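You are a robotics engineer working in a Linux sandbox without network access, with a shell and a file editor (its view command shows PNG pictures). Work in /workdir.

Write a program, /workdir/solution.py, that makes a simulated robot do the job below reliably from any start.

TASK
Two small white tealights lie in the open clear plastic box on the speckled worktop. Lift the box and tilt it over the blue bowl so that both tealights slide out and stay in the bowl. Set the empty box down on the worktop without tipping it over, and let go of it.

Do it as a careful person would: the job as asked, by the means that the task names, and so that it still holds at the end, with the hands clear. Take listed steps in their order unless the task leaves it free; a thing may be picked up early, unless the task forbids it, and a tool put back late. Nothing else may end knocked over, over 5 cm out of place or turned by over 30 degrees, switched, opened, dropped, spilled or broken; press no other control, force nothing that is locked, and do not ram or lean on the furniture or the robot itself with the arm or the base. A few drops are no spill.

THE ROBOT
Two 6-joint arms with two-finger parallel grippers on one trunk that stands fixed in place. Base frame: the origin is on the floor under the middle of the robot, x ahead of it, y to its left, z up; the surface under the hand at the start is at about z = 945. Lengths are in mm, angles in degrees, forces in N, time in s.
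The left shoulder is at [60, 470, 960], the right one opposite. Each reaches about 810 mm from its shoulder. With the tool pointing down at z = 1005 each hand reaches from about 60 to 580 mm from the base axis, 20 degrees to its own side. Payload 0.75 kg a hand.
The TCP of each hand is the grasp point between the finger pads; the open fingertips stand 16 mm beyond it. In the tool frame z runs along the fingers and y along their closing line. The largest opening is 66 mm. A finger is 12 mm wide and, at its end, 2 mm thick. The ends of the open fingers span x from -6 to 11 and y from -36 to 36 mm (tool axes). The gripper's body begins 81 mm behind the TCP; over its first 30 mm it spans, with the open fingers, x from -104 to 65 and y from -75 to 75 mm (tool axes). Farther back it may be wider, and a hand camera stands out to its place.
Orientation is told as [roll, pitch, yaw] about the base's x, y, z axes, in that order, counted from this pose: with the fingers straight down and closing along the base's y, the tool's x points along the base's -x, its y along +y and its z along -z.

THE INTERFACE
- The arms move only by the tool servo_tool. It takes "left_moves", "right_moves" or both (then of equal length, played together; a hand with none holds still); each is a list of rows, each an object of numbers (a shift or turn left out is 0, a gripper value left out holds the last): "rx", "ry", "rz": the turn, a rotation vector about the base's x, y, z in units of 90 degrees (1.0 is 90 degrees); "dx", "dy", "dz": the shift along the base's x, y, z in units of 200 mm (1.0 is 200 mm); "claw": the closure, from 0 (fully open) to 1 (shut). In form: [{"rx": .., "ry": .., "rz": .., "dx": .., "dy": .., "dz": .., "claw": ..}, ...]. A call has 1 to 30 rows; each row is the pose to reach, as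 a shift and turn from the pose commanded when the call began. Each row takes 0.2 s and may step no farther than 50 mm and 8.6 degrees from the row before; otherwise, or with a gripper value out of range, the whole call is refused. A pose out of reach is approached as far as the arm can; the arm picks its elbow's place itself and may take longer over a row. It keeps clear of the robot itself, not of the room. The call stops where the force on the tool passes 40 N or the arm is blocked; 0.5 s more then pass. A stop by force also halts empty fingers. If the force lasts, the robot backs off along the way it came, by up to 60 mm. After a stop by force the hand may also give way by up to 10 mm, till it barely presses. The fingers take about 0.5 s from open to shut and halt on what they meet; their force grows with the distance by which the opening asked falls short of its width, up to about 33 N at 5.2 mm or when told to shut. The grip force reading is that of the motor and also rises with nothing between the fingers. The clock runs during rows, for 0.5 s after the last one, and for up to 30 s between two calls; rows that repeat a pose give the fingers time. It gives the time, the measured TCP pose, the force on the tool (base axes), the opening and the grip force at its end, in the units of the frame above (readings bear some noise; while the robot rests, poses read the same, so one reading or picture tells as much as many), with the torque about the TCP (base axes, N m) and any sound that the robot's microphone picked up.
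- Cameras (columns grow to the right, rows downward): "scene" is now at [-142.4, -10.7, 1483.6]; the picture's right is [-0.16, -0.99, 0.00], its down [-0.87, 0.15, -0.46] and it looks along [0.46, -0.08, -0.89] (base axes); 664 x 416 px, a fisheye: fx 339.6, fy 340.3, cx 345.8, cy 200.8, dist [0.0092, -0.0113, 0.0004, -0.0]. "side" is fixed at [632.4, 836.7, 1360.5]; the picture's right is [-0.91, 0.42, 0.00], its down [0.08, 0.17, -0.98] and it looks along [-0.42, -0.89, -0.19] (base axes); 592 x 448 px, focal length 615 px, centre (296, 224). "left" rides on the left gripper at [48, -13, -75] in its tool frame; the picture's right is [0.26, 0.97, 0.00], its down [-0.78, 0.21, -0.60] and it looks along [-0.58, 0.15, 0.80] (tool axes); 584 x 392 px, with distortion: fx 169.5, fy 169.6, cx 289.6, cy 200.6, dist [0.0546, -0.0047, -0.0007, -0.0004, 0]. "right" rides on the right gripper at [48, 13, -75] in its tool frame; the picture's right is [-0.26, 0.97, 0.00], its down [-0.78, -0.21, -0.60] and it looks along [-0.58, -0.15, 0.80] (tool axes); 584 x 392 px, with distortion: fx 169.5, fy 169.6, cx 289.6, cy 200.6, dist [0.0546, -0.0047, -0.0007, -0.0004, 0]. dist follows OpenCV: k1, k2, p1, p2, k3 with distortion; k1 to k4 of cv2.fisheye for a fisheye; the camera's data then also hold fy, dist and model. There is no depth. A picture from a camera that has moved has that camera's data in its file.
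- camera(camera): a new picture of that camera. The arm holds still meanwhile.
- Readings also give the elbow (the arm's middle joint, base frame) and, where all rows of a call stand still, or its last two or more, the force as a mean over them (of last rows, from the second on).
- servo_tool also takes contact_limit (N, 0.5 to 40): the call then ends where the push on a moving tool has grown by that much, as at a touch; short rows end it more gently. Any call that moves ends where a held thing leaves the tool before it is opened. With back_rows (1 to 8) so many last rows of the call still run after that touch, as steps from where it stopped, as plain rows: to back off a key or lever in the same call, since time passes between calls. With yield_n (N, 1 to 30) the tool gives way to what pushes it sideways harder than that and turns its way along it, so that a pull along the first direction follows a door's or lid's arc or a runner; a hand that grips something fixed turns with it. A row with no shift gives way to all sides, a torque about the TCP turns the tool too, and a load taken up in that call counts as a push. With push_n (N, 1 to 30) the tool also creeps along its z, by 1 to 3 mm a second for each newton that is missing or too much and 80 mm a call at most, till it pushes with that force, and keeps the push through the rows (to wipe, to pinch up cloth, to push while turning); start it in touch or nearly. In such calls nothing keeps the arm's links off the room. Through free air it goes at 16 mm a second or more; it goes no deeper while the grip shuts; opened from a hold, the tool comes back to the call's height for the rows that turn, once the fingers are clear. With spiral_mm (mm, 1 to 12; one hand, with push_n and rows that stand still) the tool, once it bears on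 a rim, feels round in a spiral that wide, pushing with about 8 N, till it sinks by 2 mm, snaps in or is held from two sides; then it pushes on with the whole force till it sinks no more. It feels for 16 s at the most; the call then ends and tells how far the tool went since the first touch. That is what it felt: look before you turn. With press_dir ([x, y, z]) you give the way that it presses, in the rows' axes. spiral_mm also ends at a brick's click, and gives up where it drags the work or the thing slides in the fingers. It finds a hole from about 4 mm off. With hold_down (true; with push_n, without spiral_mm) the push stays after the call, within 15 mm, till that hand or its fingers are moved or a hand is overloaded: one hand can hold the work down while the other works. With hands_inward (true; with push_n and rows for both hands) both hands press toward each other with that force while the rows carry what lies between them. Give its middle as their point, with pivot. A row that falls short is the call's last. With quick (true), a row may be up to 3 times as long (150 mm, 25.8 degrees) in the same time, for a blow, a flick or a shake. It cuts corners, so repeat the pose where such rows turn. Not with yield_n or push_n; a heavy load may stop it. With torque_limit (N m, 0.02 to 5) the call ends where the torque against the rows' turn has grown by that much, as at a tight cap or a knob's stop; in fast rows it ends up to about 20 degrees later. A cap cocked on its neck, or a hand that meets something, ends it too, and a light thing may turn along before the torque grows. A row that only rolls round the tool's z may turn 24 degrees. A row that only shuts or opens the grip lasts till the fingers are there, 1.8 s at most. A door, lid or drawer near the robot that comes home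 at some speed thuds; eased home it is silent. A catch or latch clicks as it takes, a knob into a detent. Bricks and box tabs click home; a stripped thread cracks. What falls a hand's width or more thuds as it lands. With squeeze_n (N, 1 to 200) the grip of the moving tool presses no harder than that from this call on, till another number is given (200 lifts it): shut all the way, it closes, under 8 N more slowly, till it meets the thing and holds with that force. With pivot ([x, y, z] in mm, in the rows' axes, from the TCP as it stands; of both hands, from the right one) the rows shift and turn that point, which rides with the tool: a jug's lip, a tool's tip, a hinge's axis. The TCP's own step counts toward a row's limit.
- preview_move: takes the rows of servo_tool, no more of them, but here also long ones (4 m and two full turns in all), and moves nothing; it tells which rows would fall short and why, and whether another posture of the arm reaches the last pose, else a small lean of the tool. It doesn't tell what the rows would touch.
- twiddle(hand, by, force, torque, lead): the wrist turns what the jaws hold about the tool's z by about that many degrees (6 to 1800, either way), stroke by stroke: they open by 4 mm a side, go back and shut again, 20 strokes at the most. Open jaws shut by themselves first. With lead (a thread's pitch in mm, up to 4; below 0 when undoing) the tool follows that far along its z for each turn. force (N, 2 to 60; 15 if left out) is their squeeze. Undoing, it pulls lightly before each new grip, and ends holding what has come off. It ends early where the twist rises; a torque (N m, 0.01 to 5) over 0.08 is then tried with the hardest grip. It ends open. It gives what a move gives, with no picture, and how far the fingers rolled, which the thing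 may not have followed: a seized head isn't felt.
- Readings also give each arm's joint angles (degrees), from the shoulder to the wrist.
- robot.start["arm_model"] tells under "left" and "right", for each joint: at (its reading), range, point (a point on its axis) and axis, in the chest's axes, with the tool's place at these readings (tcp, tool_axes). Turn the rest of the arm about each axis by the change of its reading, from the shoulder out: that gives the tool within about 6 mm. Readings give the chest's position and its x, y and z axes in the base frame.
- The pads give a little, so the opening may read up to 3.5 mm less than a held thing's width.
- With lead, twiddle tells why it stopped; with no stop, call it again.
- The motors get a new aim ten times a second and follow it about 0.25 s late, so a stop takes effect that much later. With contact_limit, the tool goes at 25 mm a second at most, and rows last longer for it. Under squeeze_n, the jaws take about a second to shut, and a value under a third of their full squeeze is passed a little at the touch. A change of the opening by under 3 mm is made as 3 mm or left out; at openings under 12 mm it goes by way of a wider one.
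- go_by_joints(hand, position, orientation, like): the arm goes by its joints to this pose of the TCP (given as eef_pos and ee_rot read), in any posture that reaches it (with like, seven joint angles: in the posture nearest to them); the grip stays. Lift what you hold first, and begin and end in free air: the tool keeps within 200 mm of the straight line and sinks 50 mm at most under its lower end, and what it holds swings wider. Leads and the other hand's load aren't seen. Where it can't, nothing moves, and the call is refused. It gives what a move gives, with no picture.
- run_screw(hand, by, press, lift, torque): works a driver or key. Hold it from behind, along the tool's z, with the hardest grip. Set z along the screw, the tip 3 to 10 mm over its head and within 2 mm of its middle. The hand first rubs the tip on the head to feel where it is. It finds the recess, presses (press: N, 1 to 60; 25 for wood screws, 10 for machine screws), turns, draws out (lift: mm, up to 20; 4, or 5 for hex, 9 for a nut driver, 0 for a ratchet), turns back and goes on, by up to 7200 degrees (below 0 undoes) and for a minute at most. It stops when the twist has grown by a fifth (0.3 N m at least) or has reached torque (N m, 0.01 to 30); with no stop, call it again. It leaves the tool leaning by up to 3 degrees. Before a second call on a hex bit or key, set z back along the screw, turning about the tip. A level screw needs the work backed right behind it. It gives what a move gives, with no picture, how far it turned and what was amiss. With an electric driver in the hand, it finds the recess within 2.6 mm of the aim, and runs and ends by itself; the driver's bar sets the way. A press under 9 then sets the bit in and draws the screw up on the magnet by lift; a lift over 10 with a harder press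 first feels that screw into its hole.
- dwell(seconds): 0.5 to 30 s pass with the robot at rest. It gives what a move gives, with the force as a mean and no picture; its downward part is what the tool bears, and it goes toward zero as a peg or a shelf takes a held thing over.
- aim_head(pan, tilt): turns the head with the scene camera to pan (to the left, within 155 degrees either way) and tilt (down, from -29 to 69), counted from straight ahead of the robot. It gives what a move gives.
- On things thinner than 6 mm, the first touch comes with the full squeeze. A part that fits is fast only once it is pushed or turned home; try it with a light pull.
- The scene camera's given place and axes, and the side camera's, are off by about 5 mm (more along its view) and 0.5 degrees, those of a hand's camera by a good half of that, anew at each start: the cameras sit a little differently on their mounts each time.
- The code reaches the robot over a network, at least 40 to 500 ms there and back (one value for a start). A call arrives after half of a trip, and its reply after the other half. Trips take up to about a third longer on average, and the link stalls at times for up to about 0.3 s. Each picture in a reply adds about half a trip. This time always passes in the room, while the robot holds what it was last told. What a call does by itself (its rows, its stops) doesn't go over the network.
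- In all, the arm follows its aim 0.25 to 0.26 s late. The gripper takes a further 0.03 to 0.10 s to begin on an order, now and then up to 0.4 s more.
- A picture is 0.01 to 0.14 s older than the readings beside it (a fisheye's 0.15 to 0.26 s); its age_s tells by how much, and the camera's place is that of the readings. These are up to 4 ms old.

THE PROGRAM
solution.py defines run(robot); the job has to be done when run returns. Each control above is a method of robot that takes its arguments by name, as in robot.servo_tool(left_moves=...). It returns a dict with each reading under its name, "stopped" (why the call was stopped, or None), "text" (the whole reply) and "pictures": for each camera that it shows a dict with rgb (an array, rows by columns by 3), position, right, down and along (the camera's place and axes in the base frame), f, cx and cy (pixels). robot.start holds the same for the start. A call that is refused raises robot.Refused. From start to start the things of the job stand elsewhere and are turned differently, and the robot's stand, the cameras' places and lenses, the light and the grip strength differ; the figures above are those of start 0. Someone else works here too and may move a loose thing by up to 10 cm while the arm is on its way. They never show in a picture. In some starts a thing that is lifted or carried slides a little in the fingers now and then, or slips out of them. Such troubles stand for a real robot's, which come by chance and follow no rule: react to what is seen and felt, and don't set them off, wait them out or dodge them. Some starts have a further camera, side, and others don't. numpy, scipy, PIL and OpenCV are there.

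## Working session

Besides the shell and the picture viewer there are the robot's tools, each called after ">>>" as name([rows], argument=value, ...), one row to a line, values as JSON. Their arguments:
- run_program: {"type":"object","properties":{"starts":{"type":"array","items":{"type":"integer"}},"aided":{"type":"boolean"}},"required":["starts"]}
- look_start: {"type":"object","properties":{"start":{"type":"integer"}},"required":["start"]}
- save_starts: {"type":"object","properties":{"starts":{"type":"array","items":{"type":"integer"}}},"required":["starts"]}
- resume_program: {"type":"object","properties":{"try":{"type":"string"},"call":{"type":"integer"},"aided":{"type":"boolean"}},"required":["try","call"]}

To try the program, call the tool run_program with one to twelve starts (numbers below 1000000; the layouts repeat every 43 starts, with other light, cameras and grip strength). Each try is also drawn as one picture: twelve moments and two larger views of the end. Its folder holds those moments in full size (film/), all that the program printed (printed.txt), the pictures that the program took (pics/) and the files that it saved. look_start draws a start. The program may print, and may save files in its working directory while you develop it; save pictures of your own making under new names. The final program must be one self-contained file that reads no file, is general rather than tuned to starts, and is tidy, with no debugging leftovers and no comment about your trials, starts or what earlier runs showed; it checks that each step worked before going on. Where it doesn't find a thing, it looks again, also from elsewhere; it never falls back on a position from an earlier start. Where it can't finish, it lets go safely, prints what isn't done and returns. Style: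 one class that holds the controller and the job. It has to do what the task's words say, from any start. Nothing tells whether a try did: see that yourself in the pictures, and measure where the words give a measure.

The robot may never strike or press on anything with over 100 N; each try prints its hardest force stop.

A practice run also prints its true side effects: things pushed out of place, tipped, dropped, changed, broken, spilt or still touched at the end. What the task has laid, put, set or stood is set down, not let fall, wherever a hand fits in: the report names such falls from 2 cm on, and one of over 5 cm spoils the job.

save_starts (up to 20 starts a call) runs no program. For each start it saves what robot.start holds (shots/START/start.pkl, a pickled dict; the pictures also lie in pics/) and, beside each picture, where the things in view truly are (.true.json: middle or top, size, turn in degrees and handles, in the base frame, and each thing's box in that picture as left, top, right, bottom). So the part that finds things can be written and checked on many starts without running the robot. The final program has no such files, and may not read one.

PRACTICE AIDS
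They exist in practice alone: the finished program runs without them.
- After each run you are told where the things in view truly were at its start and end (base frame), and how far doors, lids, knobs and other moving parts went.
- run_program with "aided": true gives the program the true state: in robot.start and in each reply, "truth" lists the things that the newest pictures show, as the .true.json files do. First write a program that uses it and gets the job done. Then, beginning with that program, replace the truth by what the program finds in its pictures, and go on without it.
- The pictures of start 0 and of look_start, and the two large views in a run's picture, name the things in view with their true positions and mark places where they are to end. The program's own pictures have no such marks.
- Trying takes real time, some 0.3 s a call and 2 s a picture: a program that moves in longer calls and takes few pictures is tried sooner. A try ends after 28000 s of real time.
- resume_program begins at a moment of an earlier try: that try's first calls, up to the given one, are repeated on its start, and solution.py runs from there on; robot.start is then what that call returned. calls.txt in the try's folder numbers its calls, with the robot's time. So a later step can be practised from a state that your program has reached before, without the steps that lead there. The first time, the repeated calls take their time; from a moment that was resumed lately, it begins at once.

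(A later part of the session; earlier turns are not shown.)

>>> run_program(starts=[4302,4323,4324,4325,4327,4329,4330,4331,4332])

```text
start 4302: the program ran to its end; ended at 183 s after 66 calls; force stops 0; side effects: none; picture: runs/019_start4302/film.png
truly, at the start (base frame, mm): food box middle [558.0, 40.0, 975.0], turned -9.0 degrees; cereal bowl middle [457.0, -193.0, 979.0], turned 1.0 degrees; tealight middle [528.0, 45.0, 957.0], turned -99.0 degrees; tealight middle [588.0, 35.0, 957.0], turned -99.0 degrees; jug mixer plug middle [470.0, -678.0, 1100.0], turned -180.0 degrees; mixer dial middle [529.0, -480.0, 989.0], turned to 0.0 degrees (shut 0.0, open 90.0); front large ring knob middle [390.0, 490.0, 872.0], turned to 0.0 degrees (shut 0.0, open 150.0); front small ring knob middle [390.0, 375.0, 872.0], turned to 0.0 degrees (shut 0.0, open 150.0); jug mixer cord middle [523.0, -634.0, 972.0]; back small ring knob middle [390.0, 260.0, 872.0], turned to 0.0 degrees (shut 0.0, open 150.0); mixer jug middle [668.0, -420.0, 1129.0], turned -90.0 degrees; oven mode dial middle [384.0, 472.0, 755.0], turned to 0.0 degrees (shut 0.0, open 270.0); mixer lid middle [720.0, -420.0, 1260.0], turned -90.0 degrees; back large ring knob middle [390.0, 145.0, 872.0], turned to 0.0 degrees (shut 0.0, open 150.0)
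truly, at the end (base frame, mm): food box middle [559.0, 23.0, 975.0], turned 22.0 degrees; cereal bowl middle [457.0, -193.0, 979.0], turned 1.0 degrees; tealight middle [464.0, -206.0, 972.0], turned -5.0 degrees; tealight middle [476.0, -185.0, 972.0], turned -167.0 degrees; jug mixer plug middle [470.0, -678.0, 1100.0], turned -180.0 degrees; mixer dial middle [529.0, -480.0, 989.0], turned to 0.0 degrees (shut 0.0, open 90.0); front large ring knob middle [390.0, 490.0, 872.0], turned to 0.0 degrees (shut 0.0, open 150.0); front small ring knob middle [390.0, 375.0, 872.0], turned to 0.0 degrees (shut 0.0, open 150.0); jug mixer cord middle [523.0, -634.0, 972.0]; back small ring knob middle [390.0, 260.0, 872.0], turned to 0.0 degrees (shut 0.0, open 150.0); mixer jug middle [668.0, -420.0, 1129.0], turned -90.0 degrees; mixer lid middle [720.0, -420.0, 1260.0], turned -90.0 degrees; oven mode dial middle [384.0, 472.0, 755.0], turned to 0.0 degrees (shut 0.0, open 270.0)
truly, parts that move: mixer dial turns from 0 (shut) to 90 (open) degrees: 0 at the start, 0 to 0 on the way, 0 at the end; front large ring knob turns from 0 (shut) to 150 (open) degrees: 0 at the start, 0 to 0 on the way, 0 at the end; front small ring knob turns from 0 (shut) to 150 (open) degrees: 0 at the start, 0 to 0 on the way, 0 at the end; back small ring knob turns from 0 (shut) to 150 (open) degrees: 0 at the start, 0 to 0 on the way, 0 at the end; oven mode dial turns from 0 (shut) to 270 (open) degrees: 0 at the start, 0 to 0 on the way, 0 at the end; back large ring knob turns from 0 (shut) to 150 (open) degrees: 0 at the start, 0 to 0 on the way, 0 at the end; oven temperature dial turns from 0 (shut) to 260 (open) degrees: 0 at the start, 0 to 0 on the way, 0 at the end; top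 corner unit drawer slides from 0 (shut) to 475 (open) mm: 0 at the start, 0 to 0 on the way, 0 at the end
Done.

start 4323: the program ran to its end; ended at 106 s after 41 calls; force stops 0; side effects: none; picture: runs/019_start4323/film.png
truly, at the start (base frame, mm): food box middle [357.0, -30.0, 975.0], turned 60.0 degrees; cereal bowl middle [393.0, -229.0, 979.0], turned 0.0 degrees; tealight middle [342.0, -56.0, 957.0], turned -30.0 degrees; tealight middle [372.0, -4.0, 957.0], turned -30.0 degrees; mixer dial middle [429.0, -530.0, 989.0], turned to 0.0 degrees (shut 0.0, open 90.0); jug mixer plug middle [370.0, -728.0, 1100.0], turned -180.0 degrees; mixer jug middle [568.0, -470.0, 1129.0], turned -90.0 degrees; front large ring knob middle [290.0, 440.0, 872.0], turned to 0.0 degrees (shut 0.0, open 150.0); jug mixer cord middle [423.0, -684.0, 972.0]; mixer lid middle [620.0, -470.0, 1260.0], turned -90.0 degrees; front small ring knob middle [290.0, 325.0, 872.0], turned to 0.0 degrees (shut 0.0, open 150.0); jug mixer middle [594.0, -470.0, 1101.0], turned -90.0 degrees; back small ring knob middle [290.0, 210.0, 872.0], turned to 0.0 degrees (shut 0.0, open 150.0); oven mode dial middle [284.0, 423.0, 755.0], turned to 0.0 degrees (shut 0.0, open 270.0); top corner unit drawer middle [524.0, -400.0, 814.0], slid to 0.0 (shut 0.0, open 475.0)
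truly, at the end (base frame, mm): food box middle [362.0, -51.0, 975.0], turned 59.0 degrees; cereal bowl middle [393.0, -229.0, 979.0], turned -1.0 degrees; tealight middle [378.0, -207.0, 967.0], turned -51.0 degrees; tealight middle [415.0, -247.0, 968.0], turned -172.0 degrees; mixer dial middle [429.0, -530.0, 989.0], turned to 0.0 degrees (shut 0.0, open 90.0); jug mixer plug middle [370.0, -728.0, 1100.0], turned -180.0 degrees; mixer jug middle [568.0, -470.0, 1129.0], turned -90.0 degrees; front large ring knob middle [290.0, 440.0, 872.0], turned to 0.0 degrees (shut 0.0, open 150.0); jug mixer cord middle [423.0, -684.0, 972.0]; mixer lid middle [620.0, -470.0, 1260.0], turned -90.0 degrees; front small ring knob middle [290.0, 325.0, 872.0], turned to 0.0 degrees (shut 0.0, open 150.0); jug mixer middle [594.0, -470.0, 1101.0], turned -90.0 degrees; back small ring knob middle [290.0, 210.0, 872.0], turned to 0.0 degrees (shut 0.0, open 150.0); oven mode dial middle [284.0, 423.0, 755.0], turned to 0.0 degrees (shut 0.0, open 270.0); top corner unit drawer middle [524.0, -400.0, 814.0], slid to 0.0 (shut 0.0, open 475.0)
truly, parts that move: mixer dial turns from 0 (shut) to 90 (open) degrees: 0 at the start, 0 to 0 on the way, 0 at the end; front large ring knob turns from 0 (shut) to 150 (open) degrees: 0 at the start, 0 to 0 on the way, 0 at the end; front small ring knob turns from 0 (shut) to 150 (open) degrees: 0 at the start, 0 to 0 on the way, 0 at the end; back small ring knob turns from 0 (shut) to 150 (open) degrees: 0 at the start, 0 to 0 on the way, 0 at the end; oven mode dial turns from 0 (shut) to 270 (open) degrees: 0 at the start, 0 to 0 on the way, 0 at the end; top corner unit drawer slides from 0 (shut) to 475 (open) mm: 0 at the start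, 0 to 0 on the way, 0 at the end; back large ring knob turns from 0 (shut) to 150 (open) degrees: 0 at the start, 0 to 0 on the way, 0 at the end; oven temperature dial turns from 0 (shut) to 260 (open) degrees: 0 at the start, 0 to 0 on the way, 0 at the end
Done.

start 4324: the program ran to its end; ended at 167 s after 66 calls; force stops 0; side effects: none; picture: runs/019_start4324/film.png
truly, at the start (base frame, mm): food box middle [573.0, 2.0, 975.0], turned -58.0 degrees; cereal bowl middle [560.0, -200.0, 979.0], turned -90.0 degrees; tealight middle [557.0, 28.0, 957.0], turned -148.0 degrees; tealight middle [589.0, -24.0, 957.0], turned -148.0 degrees; jug mixer plug middle [520.0, -678.0, 1100.0], turned -180.0 degrees; front large ring knob middle [440.0, 490.0, 872.0], turned to 0.0 degrees (shut 0.0, open 150.0); mixer dial middle [579.0, -480.0, 989.0], turned to 0.0 degrees (shut 0.0, open 90.0); front small ring knob middle [440.0, 375.0, 872.0], turned to 0.0 degrees (shut 0.0, open 150.0); jug mixer cord middle [573.0, -634.0, 972.0]; back small ring knob middle [440.0, 260.0, 872.0], turned to 0.0 degrees (shut 0.0, open 150.0); oven mode dial middle [434.0, 472.0, 755.0], turned to 0.0 degrees (shut 0.0, open 270.0); mixer jug middle [718.0, -420.0, 1129.0], turned -90.0 degrees
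truly, at the end (base frame, mm): food box middle [532.0, -22.0, 975.0], turned -89.0 degrees; cereal bowl middle [560.0, -200.0, 979.0], turned -90.0 degrees; tealight middle [552.0, -166.0, 970.0], turned -19.0 degrees; tealight middle [547.0, -209.0, 961.0], turned -88.0 degrees; jug mixer plug middle [520.0, -678.0, 1100.0], turned -180.0 degrees; front large ring knob middle [440.0, 490.0, 872.0], turned to 0.0 degrees (shut 0.0, open 150.0); mixer dial middle [579.0, -480.0, 989.0], turned to 0.0 degrees (shut 0.0, open 90.0); front small ring knob middle [440.0, 375.0, 872.0], turned to 0.0 degrees (shut 0.0, open 150.0); jug mixer cord middle [573.0, -634.0, 972.0]; back small ring knob middle [440.0, 260.0, 872.0], turned to 0.0 degrees (shut 0.0, open 150.0); oven mode dial middle [434.0, 472.0, 755.0], turned to 0.0 degrees (shut 0.0, open 270.0); mixer jug middle [718.0, -420.0, 1129.0], turned -90.0 degrees
truly, parts that move: front large ring knob turns from 0 (shut) to 150 (open) degrees: 0 at the start, 0 to 0 on the way, 0 at the end; mixer dial turns from 0 (shut) to 90 (open) degrees: 0 at the start, 0 to 0 on the way, 0 at the end; front small ring knob turns from 0 (shut) to 150 (open) degrees: 0 at the start, 0 to 0 on the way, 0 at the end; back small ring knob turns from 0 (shut) to 150 (open) degrees: 0 at the start, 0 to 0 on the way, 0 at the end; oven mode dial turns from 0 (shut) to 270 (open) degrees: 0 at the start, 0 to 0 on the way, 0 at the end; back large ring knob turns from 0 (shut) to 150 (open) degrees: 0 at the start, 0 to 0 on the way, 0 at the end; oven temperature dial turns from 0 (shut) to 260 (open) degrees: 0 at the start, 0 to 0 on the way, 0 at the end; top corner unit drawer slides from 0 (shut) to 475 (open) mm: 0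 at the start, 0 to 0 on the way, 0 at the end
Done.

start 4325: the program ran to its end; ended at 121 s after 41 calls; force stops 0; side effects: none; picture: runs/019_start4325/film.png
truly, at the start (base frame, mm): food box middle [448.0, 35.0, 975.0], turned -12.0 degrees; cereal bowl middle [441.0, -156.0, 979.0], turned 172.0 degrees; tealight middle [419.0, 41.0, 957.0], turned -102.0 degrees; tealight middle [477.0, 29.0, 957.0], turned -102.0 degrees; mixer dial middle [429.0, -480.0, 989.0], turned to 0.0 degrees (shut 0.0, open 90.0); jug mixer plug middle [370.0, -678.0, 1100.0], turned -180.0 degrees; jug mixer cord middle [423.0, -634.0, 972.0]; mixer jug middle [568.0, -420.0, 1129.0], turned -90.0 degrees; front large ring knob middle [290.0, 490.0, 872.0], turned to 0.0 degrees (shut 0.0, open 150.0); front small ring knob middle [290.0, 375.0, 872.0], turned to 0.0 degrees (shut 0.0, open 150.0); mixer lid middle [620.0, -420.0, 1260.0], turned -90.0 degrees; back small ring knob middle [290.0, 260.0, 872.0], turned to 0.0 degrees (shut 0.0, open 150.0); jug mixer middle [594.0, -420.0, 1101.0], turned -90.0 degrees; oven mode dial middle [284.0, 472.0, 755.0], turned to 0.0 degrees (shut 0.0, open 270.0); top corner unit drawer middle [524.0, -350.0, 814.0], slid to 0.0 (shut 0.0, open 475.0); back large ring knob middle [290.0, 145.0, 872.0], turned to 0.0 degrees (shut 0.0, open 150.0)
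truly, at the end (base frame, mm): food box middle [451.0, 14.0, 975.0], turned -13.0 degrees; cereal bowl middle [441.0, -156.0, 979.0], turned 172.0 degrees; tealight middle [453.0, -163.0, 961.0], turned 54.0 degrees; tealight middle [452.0, -124.0, 970.0], turned -27.0 degrees; mixer dial middle [429.0, -480.0, 989.0], turned to 0.0 degrees (shut 0.0, open 90.0); jug mixer plug middle [370.0, -678.0, 1100.0], turned -180.0 degrees; jug mixer cord middle [423.0, -634.0, 972.0]; front large ring knob middle [290.0, 490.0, 872.0], turned to 0.0 degrees (shut 0.0, open 150.0); mixer jug middle [568.0, -420.0, 1129.0], turned -90.0 degrees; front small ring knob middle [290.0, 375.0, 872.0], turned to 0.0 degrees (shut 0.0, open 150.0); mixer lid middle [620.0, -420.0, 1260.0], turned -90.0 degrees; back small ring knob middle [290.0, 260.0, 872.0], turned to 0.0 degrees (shut 0.0, open 150.0); jug mixer middle [594.0, -420.0, 1101.0], turned -90.0 degrees; oven mode dial middle [284.0, 472.0, 755.0], turned to 0.0 degrees (shut 0.0, open 270.0); back large ring knob middle [290.0, 145.0, 872.0], turned to 0.0 degrees (shut 0.0, open 150.0); top corner unit drawer middle [524.0, -350.0, 814.0], slid to 0.0 (shut 0.0, open 475.0)
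truly, parts that move: mixer dial turns from 0 (shut) to 90 (open) degrees: 0 at the start, 0 to 0 on the way, 0 at the end; front large ring knob turns from 0 (shut) to 150 (open) degrees: 0 at the start, 0 to 0 on the way, 0 at the end; front small ring knob turns from 0 (shut) to 150 (open) degrees: 0 at the start, 0 to 0 on the way, 0 at the end; back small ring knob turns from 0 (shut) to 150 (open) degrees: 0 at the start, 0 to 0 on the way, 0 at the end; oven mode dial turns from 0 (shut) to 270 (open) degrees: 0 at the start, 0 to 0 on the way, 0 at the end; top corner unit drawer slides from 0 (shut) to 475 (open) mm: 0 at the start, 0 to 0 on the way, 0 at the end; back large ring knob turns from 0 (shut) to 150 (open) degrees: 0 at the start, 0 to 0 on the way, 0 at the end; oven temperature dial turns from 0 (shut) to 260 (open) degrees: 0 at the start, 0 to 0 on the way, 0 at the end
Done.

start 4327: the program ran to its end; ended at 163 s after 68 calls; force stops 0; side effects: none; picture: runs/019_start4327/film.png
truly, at the start (base frame, mm): food box middle [578.0, 29.0, 975.0], turned -60.0 degrees; cereal bowl middle [493.0, -250.0, 979.0], turned -92.0 degrees; tealight middle [563.0, 55.0, 957.0], turned -150.0 degrees; tealight middle [593.0, 3.0, 957.0], turned -150.0 degrees; jug mixer plug middle [520.0, -678.0, 1100.0], turned -180.0 degrees; front large ring knob middle [440.0, 490.0, 872.0], turned to 0.0 degrees (shut 0.0, open 150.0); mixer dial middle [579.0, -480.0, 989.0], turned to 0.0 degrees (shut 0.0, open 90.0); front small ring knob middle [440.0, 375.0, 872.0], turned to 0.0 degrees (shut 0.0, open 150.0); jug mixer cord middle [573.0, -634.0, 972.0]; back small ring knob middle [440.0, 260.0, 872.0], turned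 to 0.0 degrees (shut 0.0, open 150.0); oven mode dial middle [434.0, 472.0, 755.0], turned to 0.0 degrees (shut 0.0, open 270.0); mixer jug middle [718.0, -420.0, 1129.0], turned -90.0 degrees
truly, at the end (base frame, mm): food box middle [540.0, 7.0, 975.0], turned -98.0 degrees; cereal bowl middle [493.0, -250.0, 979.0], turned -91.0 degrees; tealight middle [500.0, -226.0, 967.0], turned 90.0 degrees; tealight middle [494.0, -265.0, 961.0], turned -12.0 degrees; jug mixer plug middle [520.0, -678.0, 1100.0], turned -180.0 degrees; front large ring knob middle [440.0, 490.0, 872.0], turned to 0.0 degrees (shut 0.0, open 150.0); mixer dial middle [579.0, -480.0, 989.0], turned to 0.0 degrees (shut 0.0, open 90.0); front small ring knob middle [440.0, 375.0, 872.0], turned to 0.0 degrees (shut 0.0, open 150.0); jug mixer cord middle [573.0, -634.0, 972.0]; back small ring knob middle [440.0, 260.0, 872.0], turned to 0.0 degrees (shut 0.0, open 150.0); oven mode dial middle [434.0, 472.0, 755.0], turned to 0.0 degrees (shut 0.0, open 270.0); mixer jug middle [718.0, -420.0, 1129.0], turned -90.0 degrees
truly, parts that move: front large ring knob turns from 0 (shut) to 150 (open) degrees: 0 at the start, 0 to 0 on the way, 0 at the end; mixer dial turns from 0 (shut) to 90 (open) degrees: 0 at the start, 0 to 0 on the way, 0 at the end; front small ring knob turns from 0 (shut) to 150 (open) degrees: 0 at the start, 0 to 0 on the way, 0 at the end; back small ring knob turns from 0 (shut) to 150 (open) degrees: 0 at the start, 0 to 0 on the way, 0 at the end; oven mode dial turns from 0 (shut) to 270 (open) degrees: 0 at the start, 0 to 0 on the way, 0 at the end; back large ring knob turns from 0 (shut) to 150 (open) degrees: 0 at the start, 0 to 0 on the way, 0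 at the end; oven temperature dial turns from 0 (shut) to 260 (open) degrees: 0 at the start, 0 to 0 on the way, 0 at the end; top corner unit drawer slides from 0 (shut) to 475 (open) mm: 0 at the start, 0 to 0 on the way, 0 at the end
Done.

start 4329: the program ran to its end; ended at 128 s after 46 calls; force stops 0; side effects: none; picture: runs/019_start4329/film.png
truly, at the start (base frame, mm): food box middle [447.0, -1.0, 975.0], turned -42.0 degrees; cereal bowl middle [441.0, -184.0, 979.0], turned -88.0 degrees; tealight middle [425.0, 19.0, 957.0], turned -132.0 degrees; tealight middle [469.0, -21.0, 957.0], turned -132.0 degrees; mixer dial middle [429.0, -480.0, 989.0], turned to 0.0 degrees (shut 0.0, open 90.0); jug mixer plug middle [370.0, -678.0, 1100.0], turned -180.0 degrees; jug mixer cord middle [423.0, -634.0, 972.0]; mixer jug middle [568.0, -420.0, 1129.0], turned -90.0 degrees; front large ring knob middle [290.0, 490.0, 872.0], turned to 0.0 degrees (shut 0.0, open 150.0); front small ring knob middle [290.0, 375.0, 872.0], turned to 0.0 degrees (shut 0.0, open 150.0); mixer lid middle [620.0, -420.0, 1260.0], turned -90.0 degrees; jug mixer middle [594.0, -420.0, 1101.0], turned -90.0 degrees; back small ring knob middle [290.0, 260.0, 872.0], turned to 0.0 degrees (shut 0.0, open 150.0); oven mode dial middle [284.0, 472.0, 755.0], turned to 0.0 degrees (shut 0.0, open 270.0); top corner unit drawer middle [524.0, -350.0, 814.0], slid to 0.0 (shut 0.0, open 475.0); back large ring knob middle [290.0, 145.0, 872.0], turned to 0.0 degrees (shut 0.0, open 150.0)
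truly, at the end (base frame, mm): food box middle [447.0, -19.0, 975.0], turned -32.0 degrees; cereal bowl middle [441.0, -184.0, 979.0], turned -88.0 degrees; tealight middle [455.0, -199.0, 973.0], turned 102.0 degrees; tealight middle [466.0, -171.0, 968.0], turned -3.0 degrees; mixer dial middle [429.0, -480.0, 989.0], turned to 0.0 degrees (shut 0.0, open 90.0); jug mixer plug middle [370.0, -678.0, 1100.0], turned -180.0 degrees; jug mixer cord middle [423.0, -634.0, 972.0]; front large ring knob middle [290.0, 490.0, 872.0], turned to 0.0 degrees (shut 0.0, open 150.0); mixer jug middle [568.0, -420.0, 1129.0], turned -90.0 degrees; front small ring knob middle [290.0, 375.0, 872.0], turned to 0.0 degrees (shut 0.0, open 150.0); mixer lid middle [620.0, -420.0, 1260.0], turned -90.0 degrees; back small ring knob middle [290.0, 260.0, 872.0], turned to 0.0 degrees (shut 0.0, open 150.0); jug mixer middle [594.0, -420.0, 1101.0], turned -90.0 degrees; oven mode dial middle [284.0, 472.0, 755.0], turned to 0.0 degrees (shut 0.0, open 270.0); back large ring knob middle [290.0, 145.0, 872.0], turned to 0.0 degrees (shut 0.0, open 150.0); top corner unit drawer middle [524.0, -350.0, 814.0], slid to 0.0 (shut 0.0, open 475.0)
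truly, parts that move: mixer dial turns from 0 (shut) to 90 (open) degrees: 0 at the start, 0 to 0 on the way, 0 at the end; front large ring knob turns from 0 (shut) to 150 (open) degrees: 0 at the start, 0 to 0 on the way, 0 at the end; front small ring knob turns from 0 (shut) to 150 (open) degrees: 0 at the start, 0 to 0 on the way, 0 at the end; back small ring knob turns from 0 (shut) to 150 (open) degrees: 0 at the start, 0 to 0 on the way, 0 at the end; oven mode dial turns from 0 (shut) to 270 (open) degrees: 0 at the start, 0 to 0 on the way, 0 at the end; top corner unit drawer slides from 0 (shut) to 475 (open) mm: 0 at the start, 0 to 0 on the way, 0 at the end; back large ring knob turns from 0 (shut) to 150 (open) degrees: 0 at the start, 0 to 0 on the way, 0 at the end; oven temperature dial turns from 0 (shut) to 260 (open) degrees: 0 at the start, 0 to 0 on the way, 0 at the end
Done.

start 4330: the program ran to its end; ended at 119 s after 42 calls; force stops 0; side effects: none; picture: runs/019_start4330/film.png
truly, at the start (base frame, mm): food box middle [374.0, -46.0, 975.0], turned -23.0 degrees; cereal bowl middle [462.0, -224.0, 979.0], turned -1.0 degrees; tealight middle [346.0, -34.0, 957.0], turned -113.0 degrees; tealight middle [402.0, -58.0, 957.0], turned -113.0 degrees; mixer dial middle [429.0, -530.0, 989.0], turned to 0.0 degrees (shut 0.0, open 90.0); jug mixer plug middle [370.0, -728.0, 1100.0], turned -180.0 degrees; mixer jug middle [568.0, -470.0, 1129.0], turned -90.0 degrees; front large ring knob middle [290.0, 440.0, 872.0], turned to 0.0 degrees (shut 0.0, open 150.0); jug mixer cord middle [423.0, -684.0, 972.0]; mixer lid middle [620.0, -470.0, 1260.0], turned -90.0 degrees; front small ring knob middle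 [290.0, 325.0, 872.0], turned to 0.0 degrees (shut 0.0, open 150.0); jug mixer middle [594.0, -470.0, 1101.0], turned -90.0 degrees; back small ring knob middle [290.0, 210.0, 872.0], turned to 0.0 degrees (shut 0.0, open 150.0); oven mode dial middle [284.0, 423.0, 755.0], turned to 0.0 degrees (shut 0.0, open 270.0); top corner unit drawer middle [524.0, -400.0, 814.0], slid to 0.0 (shut 0.0, open 475.0)
truly, at the end (base frame, mm): food box middle [379.0, -64.0, 975.0], turned -23.0 degrees; cereal bowl middle [462.0, -224.0, 979.0], turned -1.0 degrees; tealight middle [427.0, -223.0, 970.0], turned 65.0 degrees; tealight middle [468.0, -234.0, 961.0], turned 18.0 degrees; mixer dial middle [429.0, -530.0, 989.0], turned to 0.0 degrees (shut 0.0, open 90.0); jug mixer plug middle [370.0, -728.0, 1100.0], turned -180.0 degrees; mixer jug middle [568.0, -470.0, 1129.0], turned -90.0 degrees; front large ring knob middle [290.0, 440.0, 872.0], turned to 0.0 degrees (shut 0.0, open 150.0); jug mixer cord middle [423.0, -684.0, 972.0]; mixer lid middle [620.0, -470.0, 1260.0], turned -90.0 degrees; front small ring knob middle [290.0, 325.0, 872.0], turned to 0.0 degrees (shut 0.0, open 150.0); jug mixer middle [594.0, -470.0, 1101.0], turned -90.0 degrees; back small ring knob middle [290.0, 210.0, 872.0], turned to 0.0 degrees (shut 0.0, open 150.0); oven mode dial middle [284.0, 423.0, 755.0], turned to 0.0 degrees (shut 0.0, open 270.0); top corner unit drawer middle [524.0, -400.0, 814.0], slid to 0.0 (shut 0.0, open 475.0)
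truly, parts that move: mixer dial turns from 0 (shut) to 90 (open) degrees: 0 at the start, 0 to 0 on the way, 0 at the end; front large ring knob turns from 0 (shut) to 150 (open) degrees: 0 at the start, 0 to 0 on the way, 0 at the end; front small ring knob turns from 0 (shut) to 150 (open) degrees: 0 at the start, 0 to 0 on the way, 0 at the end; back small ring knob turns from 0 (shut) to 150 (open) degrees: 0 at the start, 0 to 0 on the way, 0 at the end; oven mode dial turns from 0 (shut) to 270 (open) degrees: 0 at the start, 0 to 0 on the way, 0 at the end; top corner unit drawer slides from 0 (shut) to 475 (open) mm: 0 at the start, 0 to 0 on the way, 0 at the end; back large ring knob turns from 0 (shut) to 150 (open) degrees: 0 at the start, 0 to 0 on the way, 0 at the end; oven temperature dial turns from 0 (shut) to 260 (open) degrees: 0 at the start, 0 to 0 on the way, 0 at the end
Done.

start 4331: the program ran to its end; ended at 186 s after 64 calls; force stops 0; side effects: none; picture: runs/019_start4331/film.png
truly, at the start (base frame, mm): food box middle [567.0, 37.0, 976.0], turned 97.0 degrees; cereal bowl middle [548.0, -176.0, 979.0], turned 58.0 degrees; tealight middle [571.0, 7.0, 958.0], turned 7.0 degrees; tealight middle [563.0, 67.0, 959.0], turned 7.0 degrees; jug mixer plug middle [520.0, -678.0, 1100.0], turned -180.0 degrees; front large ring knob middle [440.0, 490.0, 872.0], turned to 0.0 degrees (shut 0.0, open 150.0); mixer dial middle [579.0, -480.0, 989.0], turned to 0.0 degrees (shut 0.0, open 90.0); front small ring knob middle [440.0, 375.0, 872.0], turned to 0.0 degrees (shut 0.0, open 150.0); jug mixer cord middle [573.0, -634.0, 972.0]; back small ring knob middle [440.0, 260.0, 872.0], turned to 0.0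 degrees (shut 0.0, open 150.0); oven mode dial middle [434.0, 472.0, 755.0], turned to 0.0 degrees (shut 0.0, open 270.0); mixer jug middle [718.0, -420.0, 1129.0], turned -90.0 degrees
truly, at the end (base frame, mm): food box middle [521.0, 14.0, 975.0], turned 87.0 degrees; cereal bowl middle [548.0, -176.0, 979.0], turned 58.0 degrees; tealight middle [562.0, -169.0, 961.0], turned 153.0 degrees; tealight middle [528.0, -180.0, 972.0], turned -41.0 degrees; jug mixer plug middle [520.0, -678.0, 1100.0], turned -180.0 degrees; front large ring knob middle [440.0, 490.0, 872.0], turned to 0.0 degrees (shut 0.0, open 150.0); mixer dial middle [579.0, -480.0, 989.0], turned to 0.0 degrees (shut 0.0, open 90.0); front small ring knob middle [440.0, 375.0, 872.0], turned to 0.0 degrees (shut 0.0, open 150.0); jug mixer cord middle [573.0, -634.0, 972.0]; back small ring knob middle [440.0, 260.0, 872.0], turned to 0.0 degrees (shut 0.0, open 150.0); mixer jug middle [718.0, -420.0, 1129.0], turned -90.0 degrees; oven mode dial middle [434.0, 472.0, 755.0], turned to 0.0 degrees (shut 0.0, open 270.0)
truly, parts that move: front large ring knob turns from 0 (shut) to 150 (open) degrees: 0 at the start, 0 to 0 on the way, 0 at the end; mixer dial turns from 0 (shut) to 90 (open) degrees: 0 at the start, 0 to 0 on the way, 0 at the end; front small ring knob turns from 0 (shut) to 150 (open) degrees: 0 at the start, 0 to 0 on the way, 0 at the end; back small ring knob turns from 0 (shut) to 150 (open) degrees: 0 at the start, 0 to 0 on the way, 0 at the end; oven mode dial turns from 0 (shut) to 270 (open) degrees: 0 at the start, 0 to 0 on the way, 0 at the end; back large ring knob turns from 0 (shut) to 150 (open) degrees: 0 at the start, 0 to 0 on the way, 0 at the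 end; oven temperature dial turns from 0 (shut) to 260 (open) degrees: 0 at the start, 0 to 0 on the way, 0 at the end; top corner unit drawer slides from 0 (shut) to 475 (open) mm: 0 at the start, 0 to 0 on the way, 0 at the end
Done.

start 4332: the program ran to its end; ended at 172 s after 65 calls; force stops 0; side effects: none; picture: runs/019_start4332/film.png
truly, at the start (base frame, mm): food box middle [529.0, 2.0, 975.0], turned -103.0 degrees; cereal bowl middle [560.0, -200.0, 979.0], turned -90.0 degrees; tealight middle [535.0, 31.0, 957.0], turned 168.0 degrees; tealight middle [523.0, -27.0, 957.0], turned 167.0 degrees; jug mixer plug middle [520.0, -678.0, 1100.0], turned -180.0 degrees; front large ring knob middle [440.0, 490.0, 872.0], turned to 0.0 degrees (shut 0.0, open 150.0); mixer dial middle [579.0, -480.0, 989.0], turned to 0.0 degrees (shut 0.0, open 90.0); front small ring knob middle [440.0, 375.0, 872.0], turned to 0.0 degrees (shut 0.0, open 150.0); jug mixer cord middle [573.0, -634.0, 972.0]; back small ring knob middle [440.0, 260.0, 872.0], turned to 0.0 degrees (shut 0.0, open 150.0); oven mode dial middle [434.0, 472.0, 755.0], turned to 0.0 degrees (shut 0.0, open 270.0); mixer jug middle [718.0, -420.0, 1129.0], turned -90.0 degrees
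truly, at the end (base frame, mm): food box middle [530.0, 11.0, 975.0], turned -124.0 degrees; cereal bowl middle [560.0, -200.0, 979.0], turned -90.0 degrees; tealight middle [576.0, -184.0, 966.0], turned 179.0 degrees; tealight middle [538.0, -193.0, 972.0], turned -133.0 degrees; jug mixer plug middle [520.0, -678.0, 1100.0], turned -180.0 degrees; front large ring knob middle [440.0, 490.0, 872.0], turned to 0.0 degrees (shut 0.0, open 150.0); mixer dial middle [579.0, -480.0, 989.0], turned to 0.0 degrees (shut 0.0, open 90.0); front small ring knob middle [440.0, 375.0, 872.0], turned to 0.0 degrees (shut 0.0, open 150.0); jug mixer cord middle [573.0, -634.0, 972.0]; back small ring knob middle [440.0, 260.0, 872.0], turned to 0.0 degrees (shut 0.0, open 150.0); oven mode dial middle [434.0, 472.0, 755.0], turned to 0.0 degrees (shut 0.0, open 270.0); mixer jug middle [718.0, -420.0, 1129.0], turned -90.0 degrees
truly, parts that move: front large ring knob turns from 0 (shut) to 150 (open) degrees: 0 at the start, 0 to 0 on the way, 0 at the end; mixer dial turns from 0 (shut) to 90 (open) degrees: 0 at the start, 0 to 0 on the way, 0 at the end; front small ring knob turns from 0 (shut) to 150 (open) degrees: 0 at the start, 0 to 0 on the way, 0 at the end; back small ring knob turns from 0 (shut) to 150 (open) degrees: 0 at the start, 0 to 0 on the way, 0 at the end; oven mode dial turns from 0 (shut) to 270 (open) degrees: 0 at the start, 0 to 0 on the way, 0 at the end; back large ring knob turns from 0 (shut) to 150 (open) degrees: 0 at the start, 0 to 0 on the way, 0 at the end; oven temperature dial turns from 0 (shut) to 260 (open) degrees: 0 at the start, 0 to 0 on the way, 0 at the end; top corner unit drawer slides from 0 (shut) to 475 (open) mm: 0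 at the start, 0 to 0 on the way, 0 at the end
Done.
```

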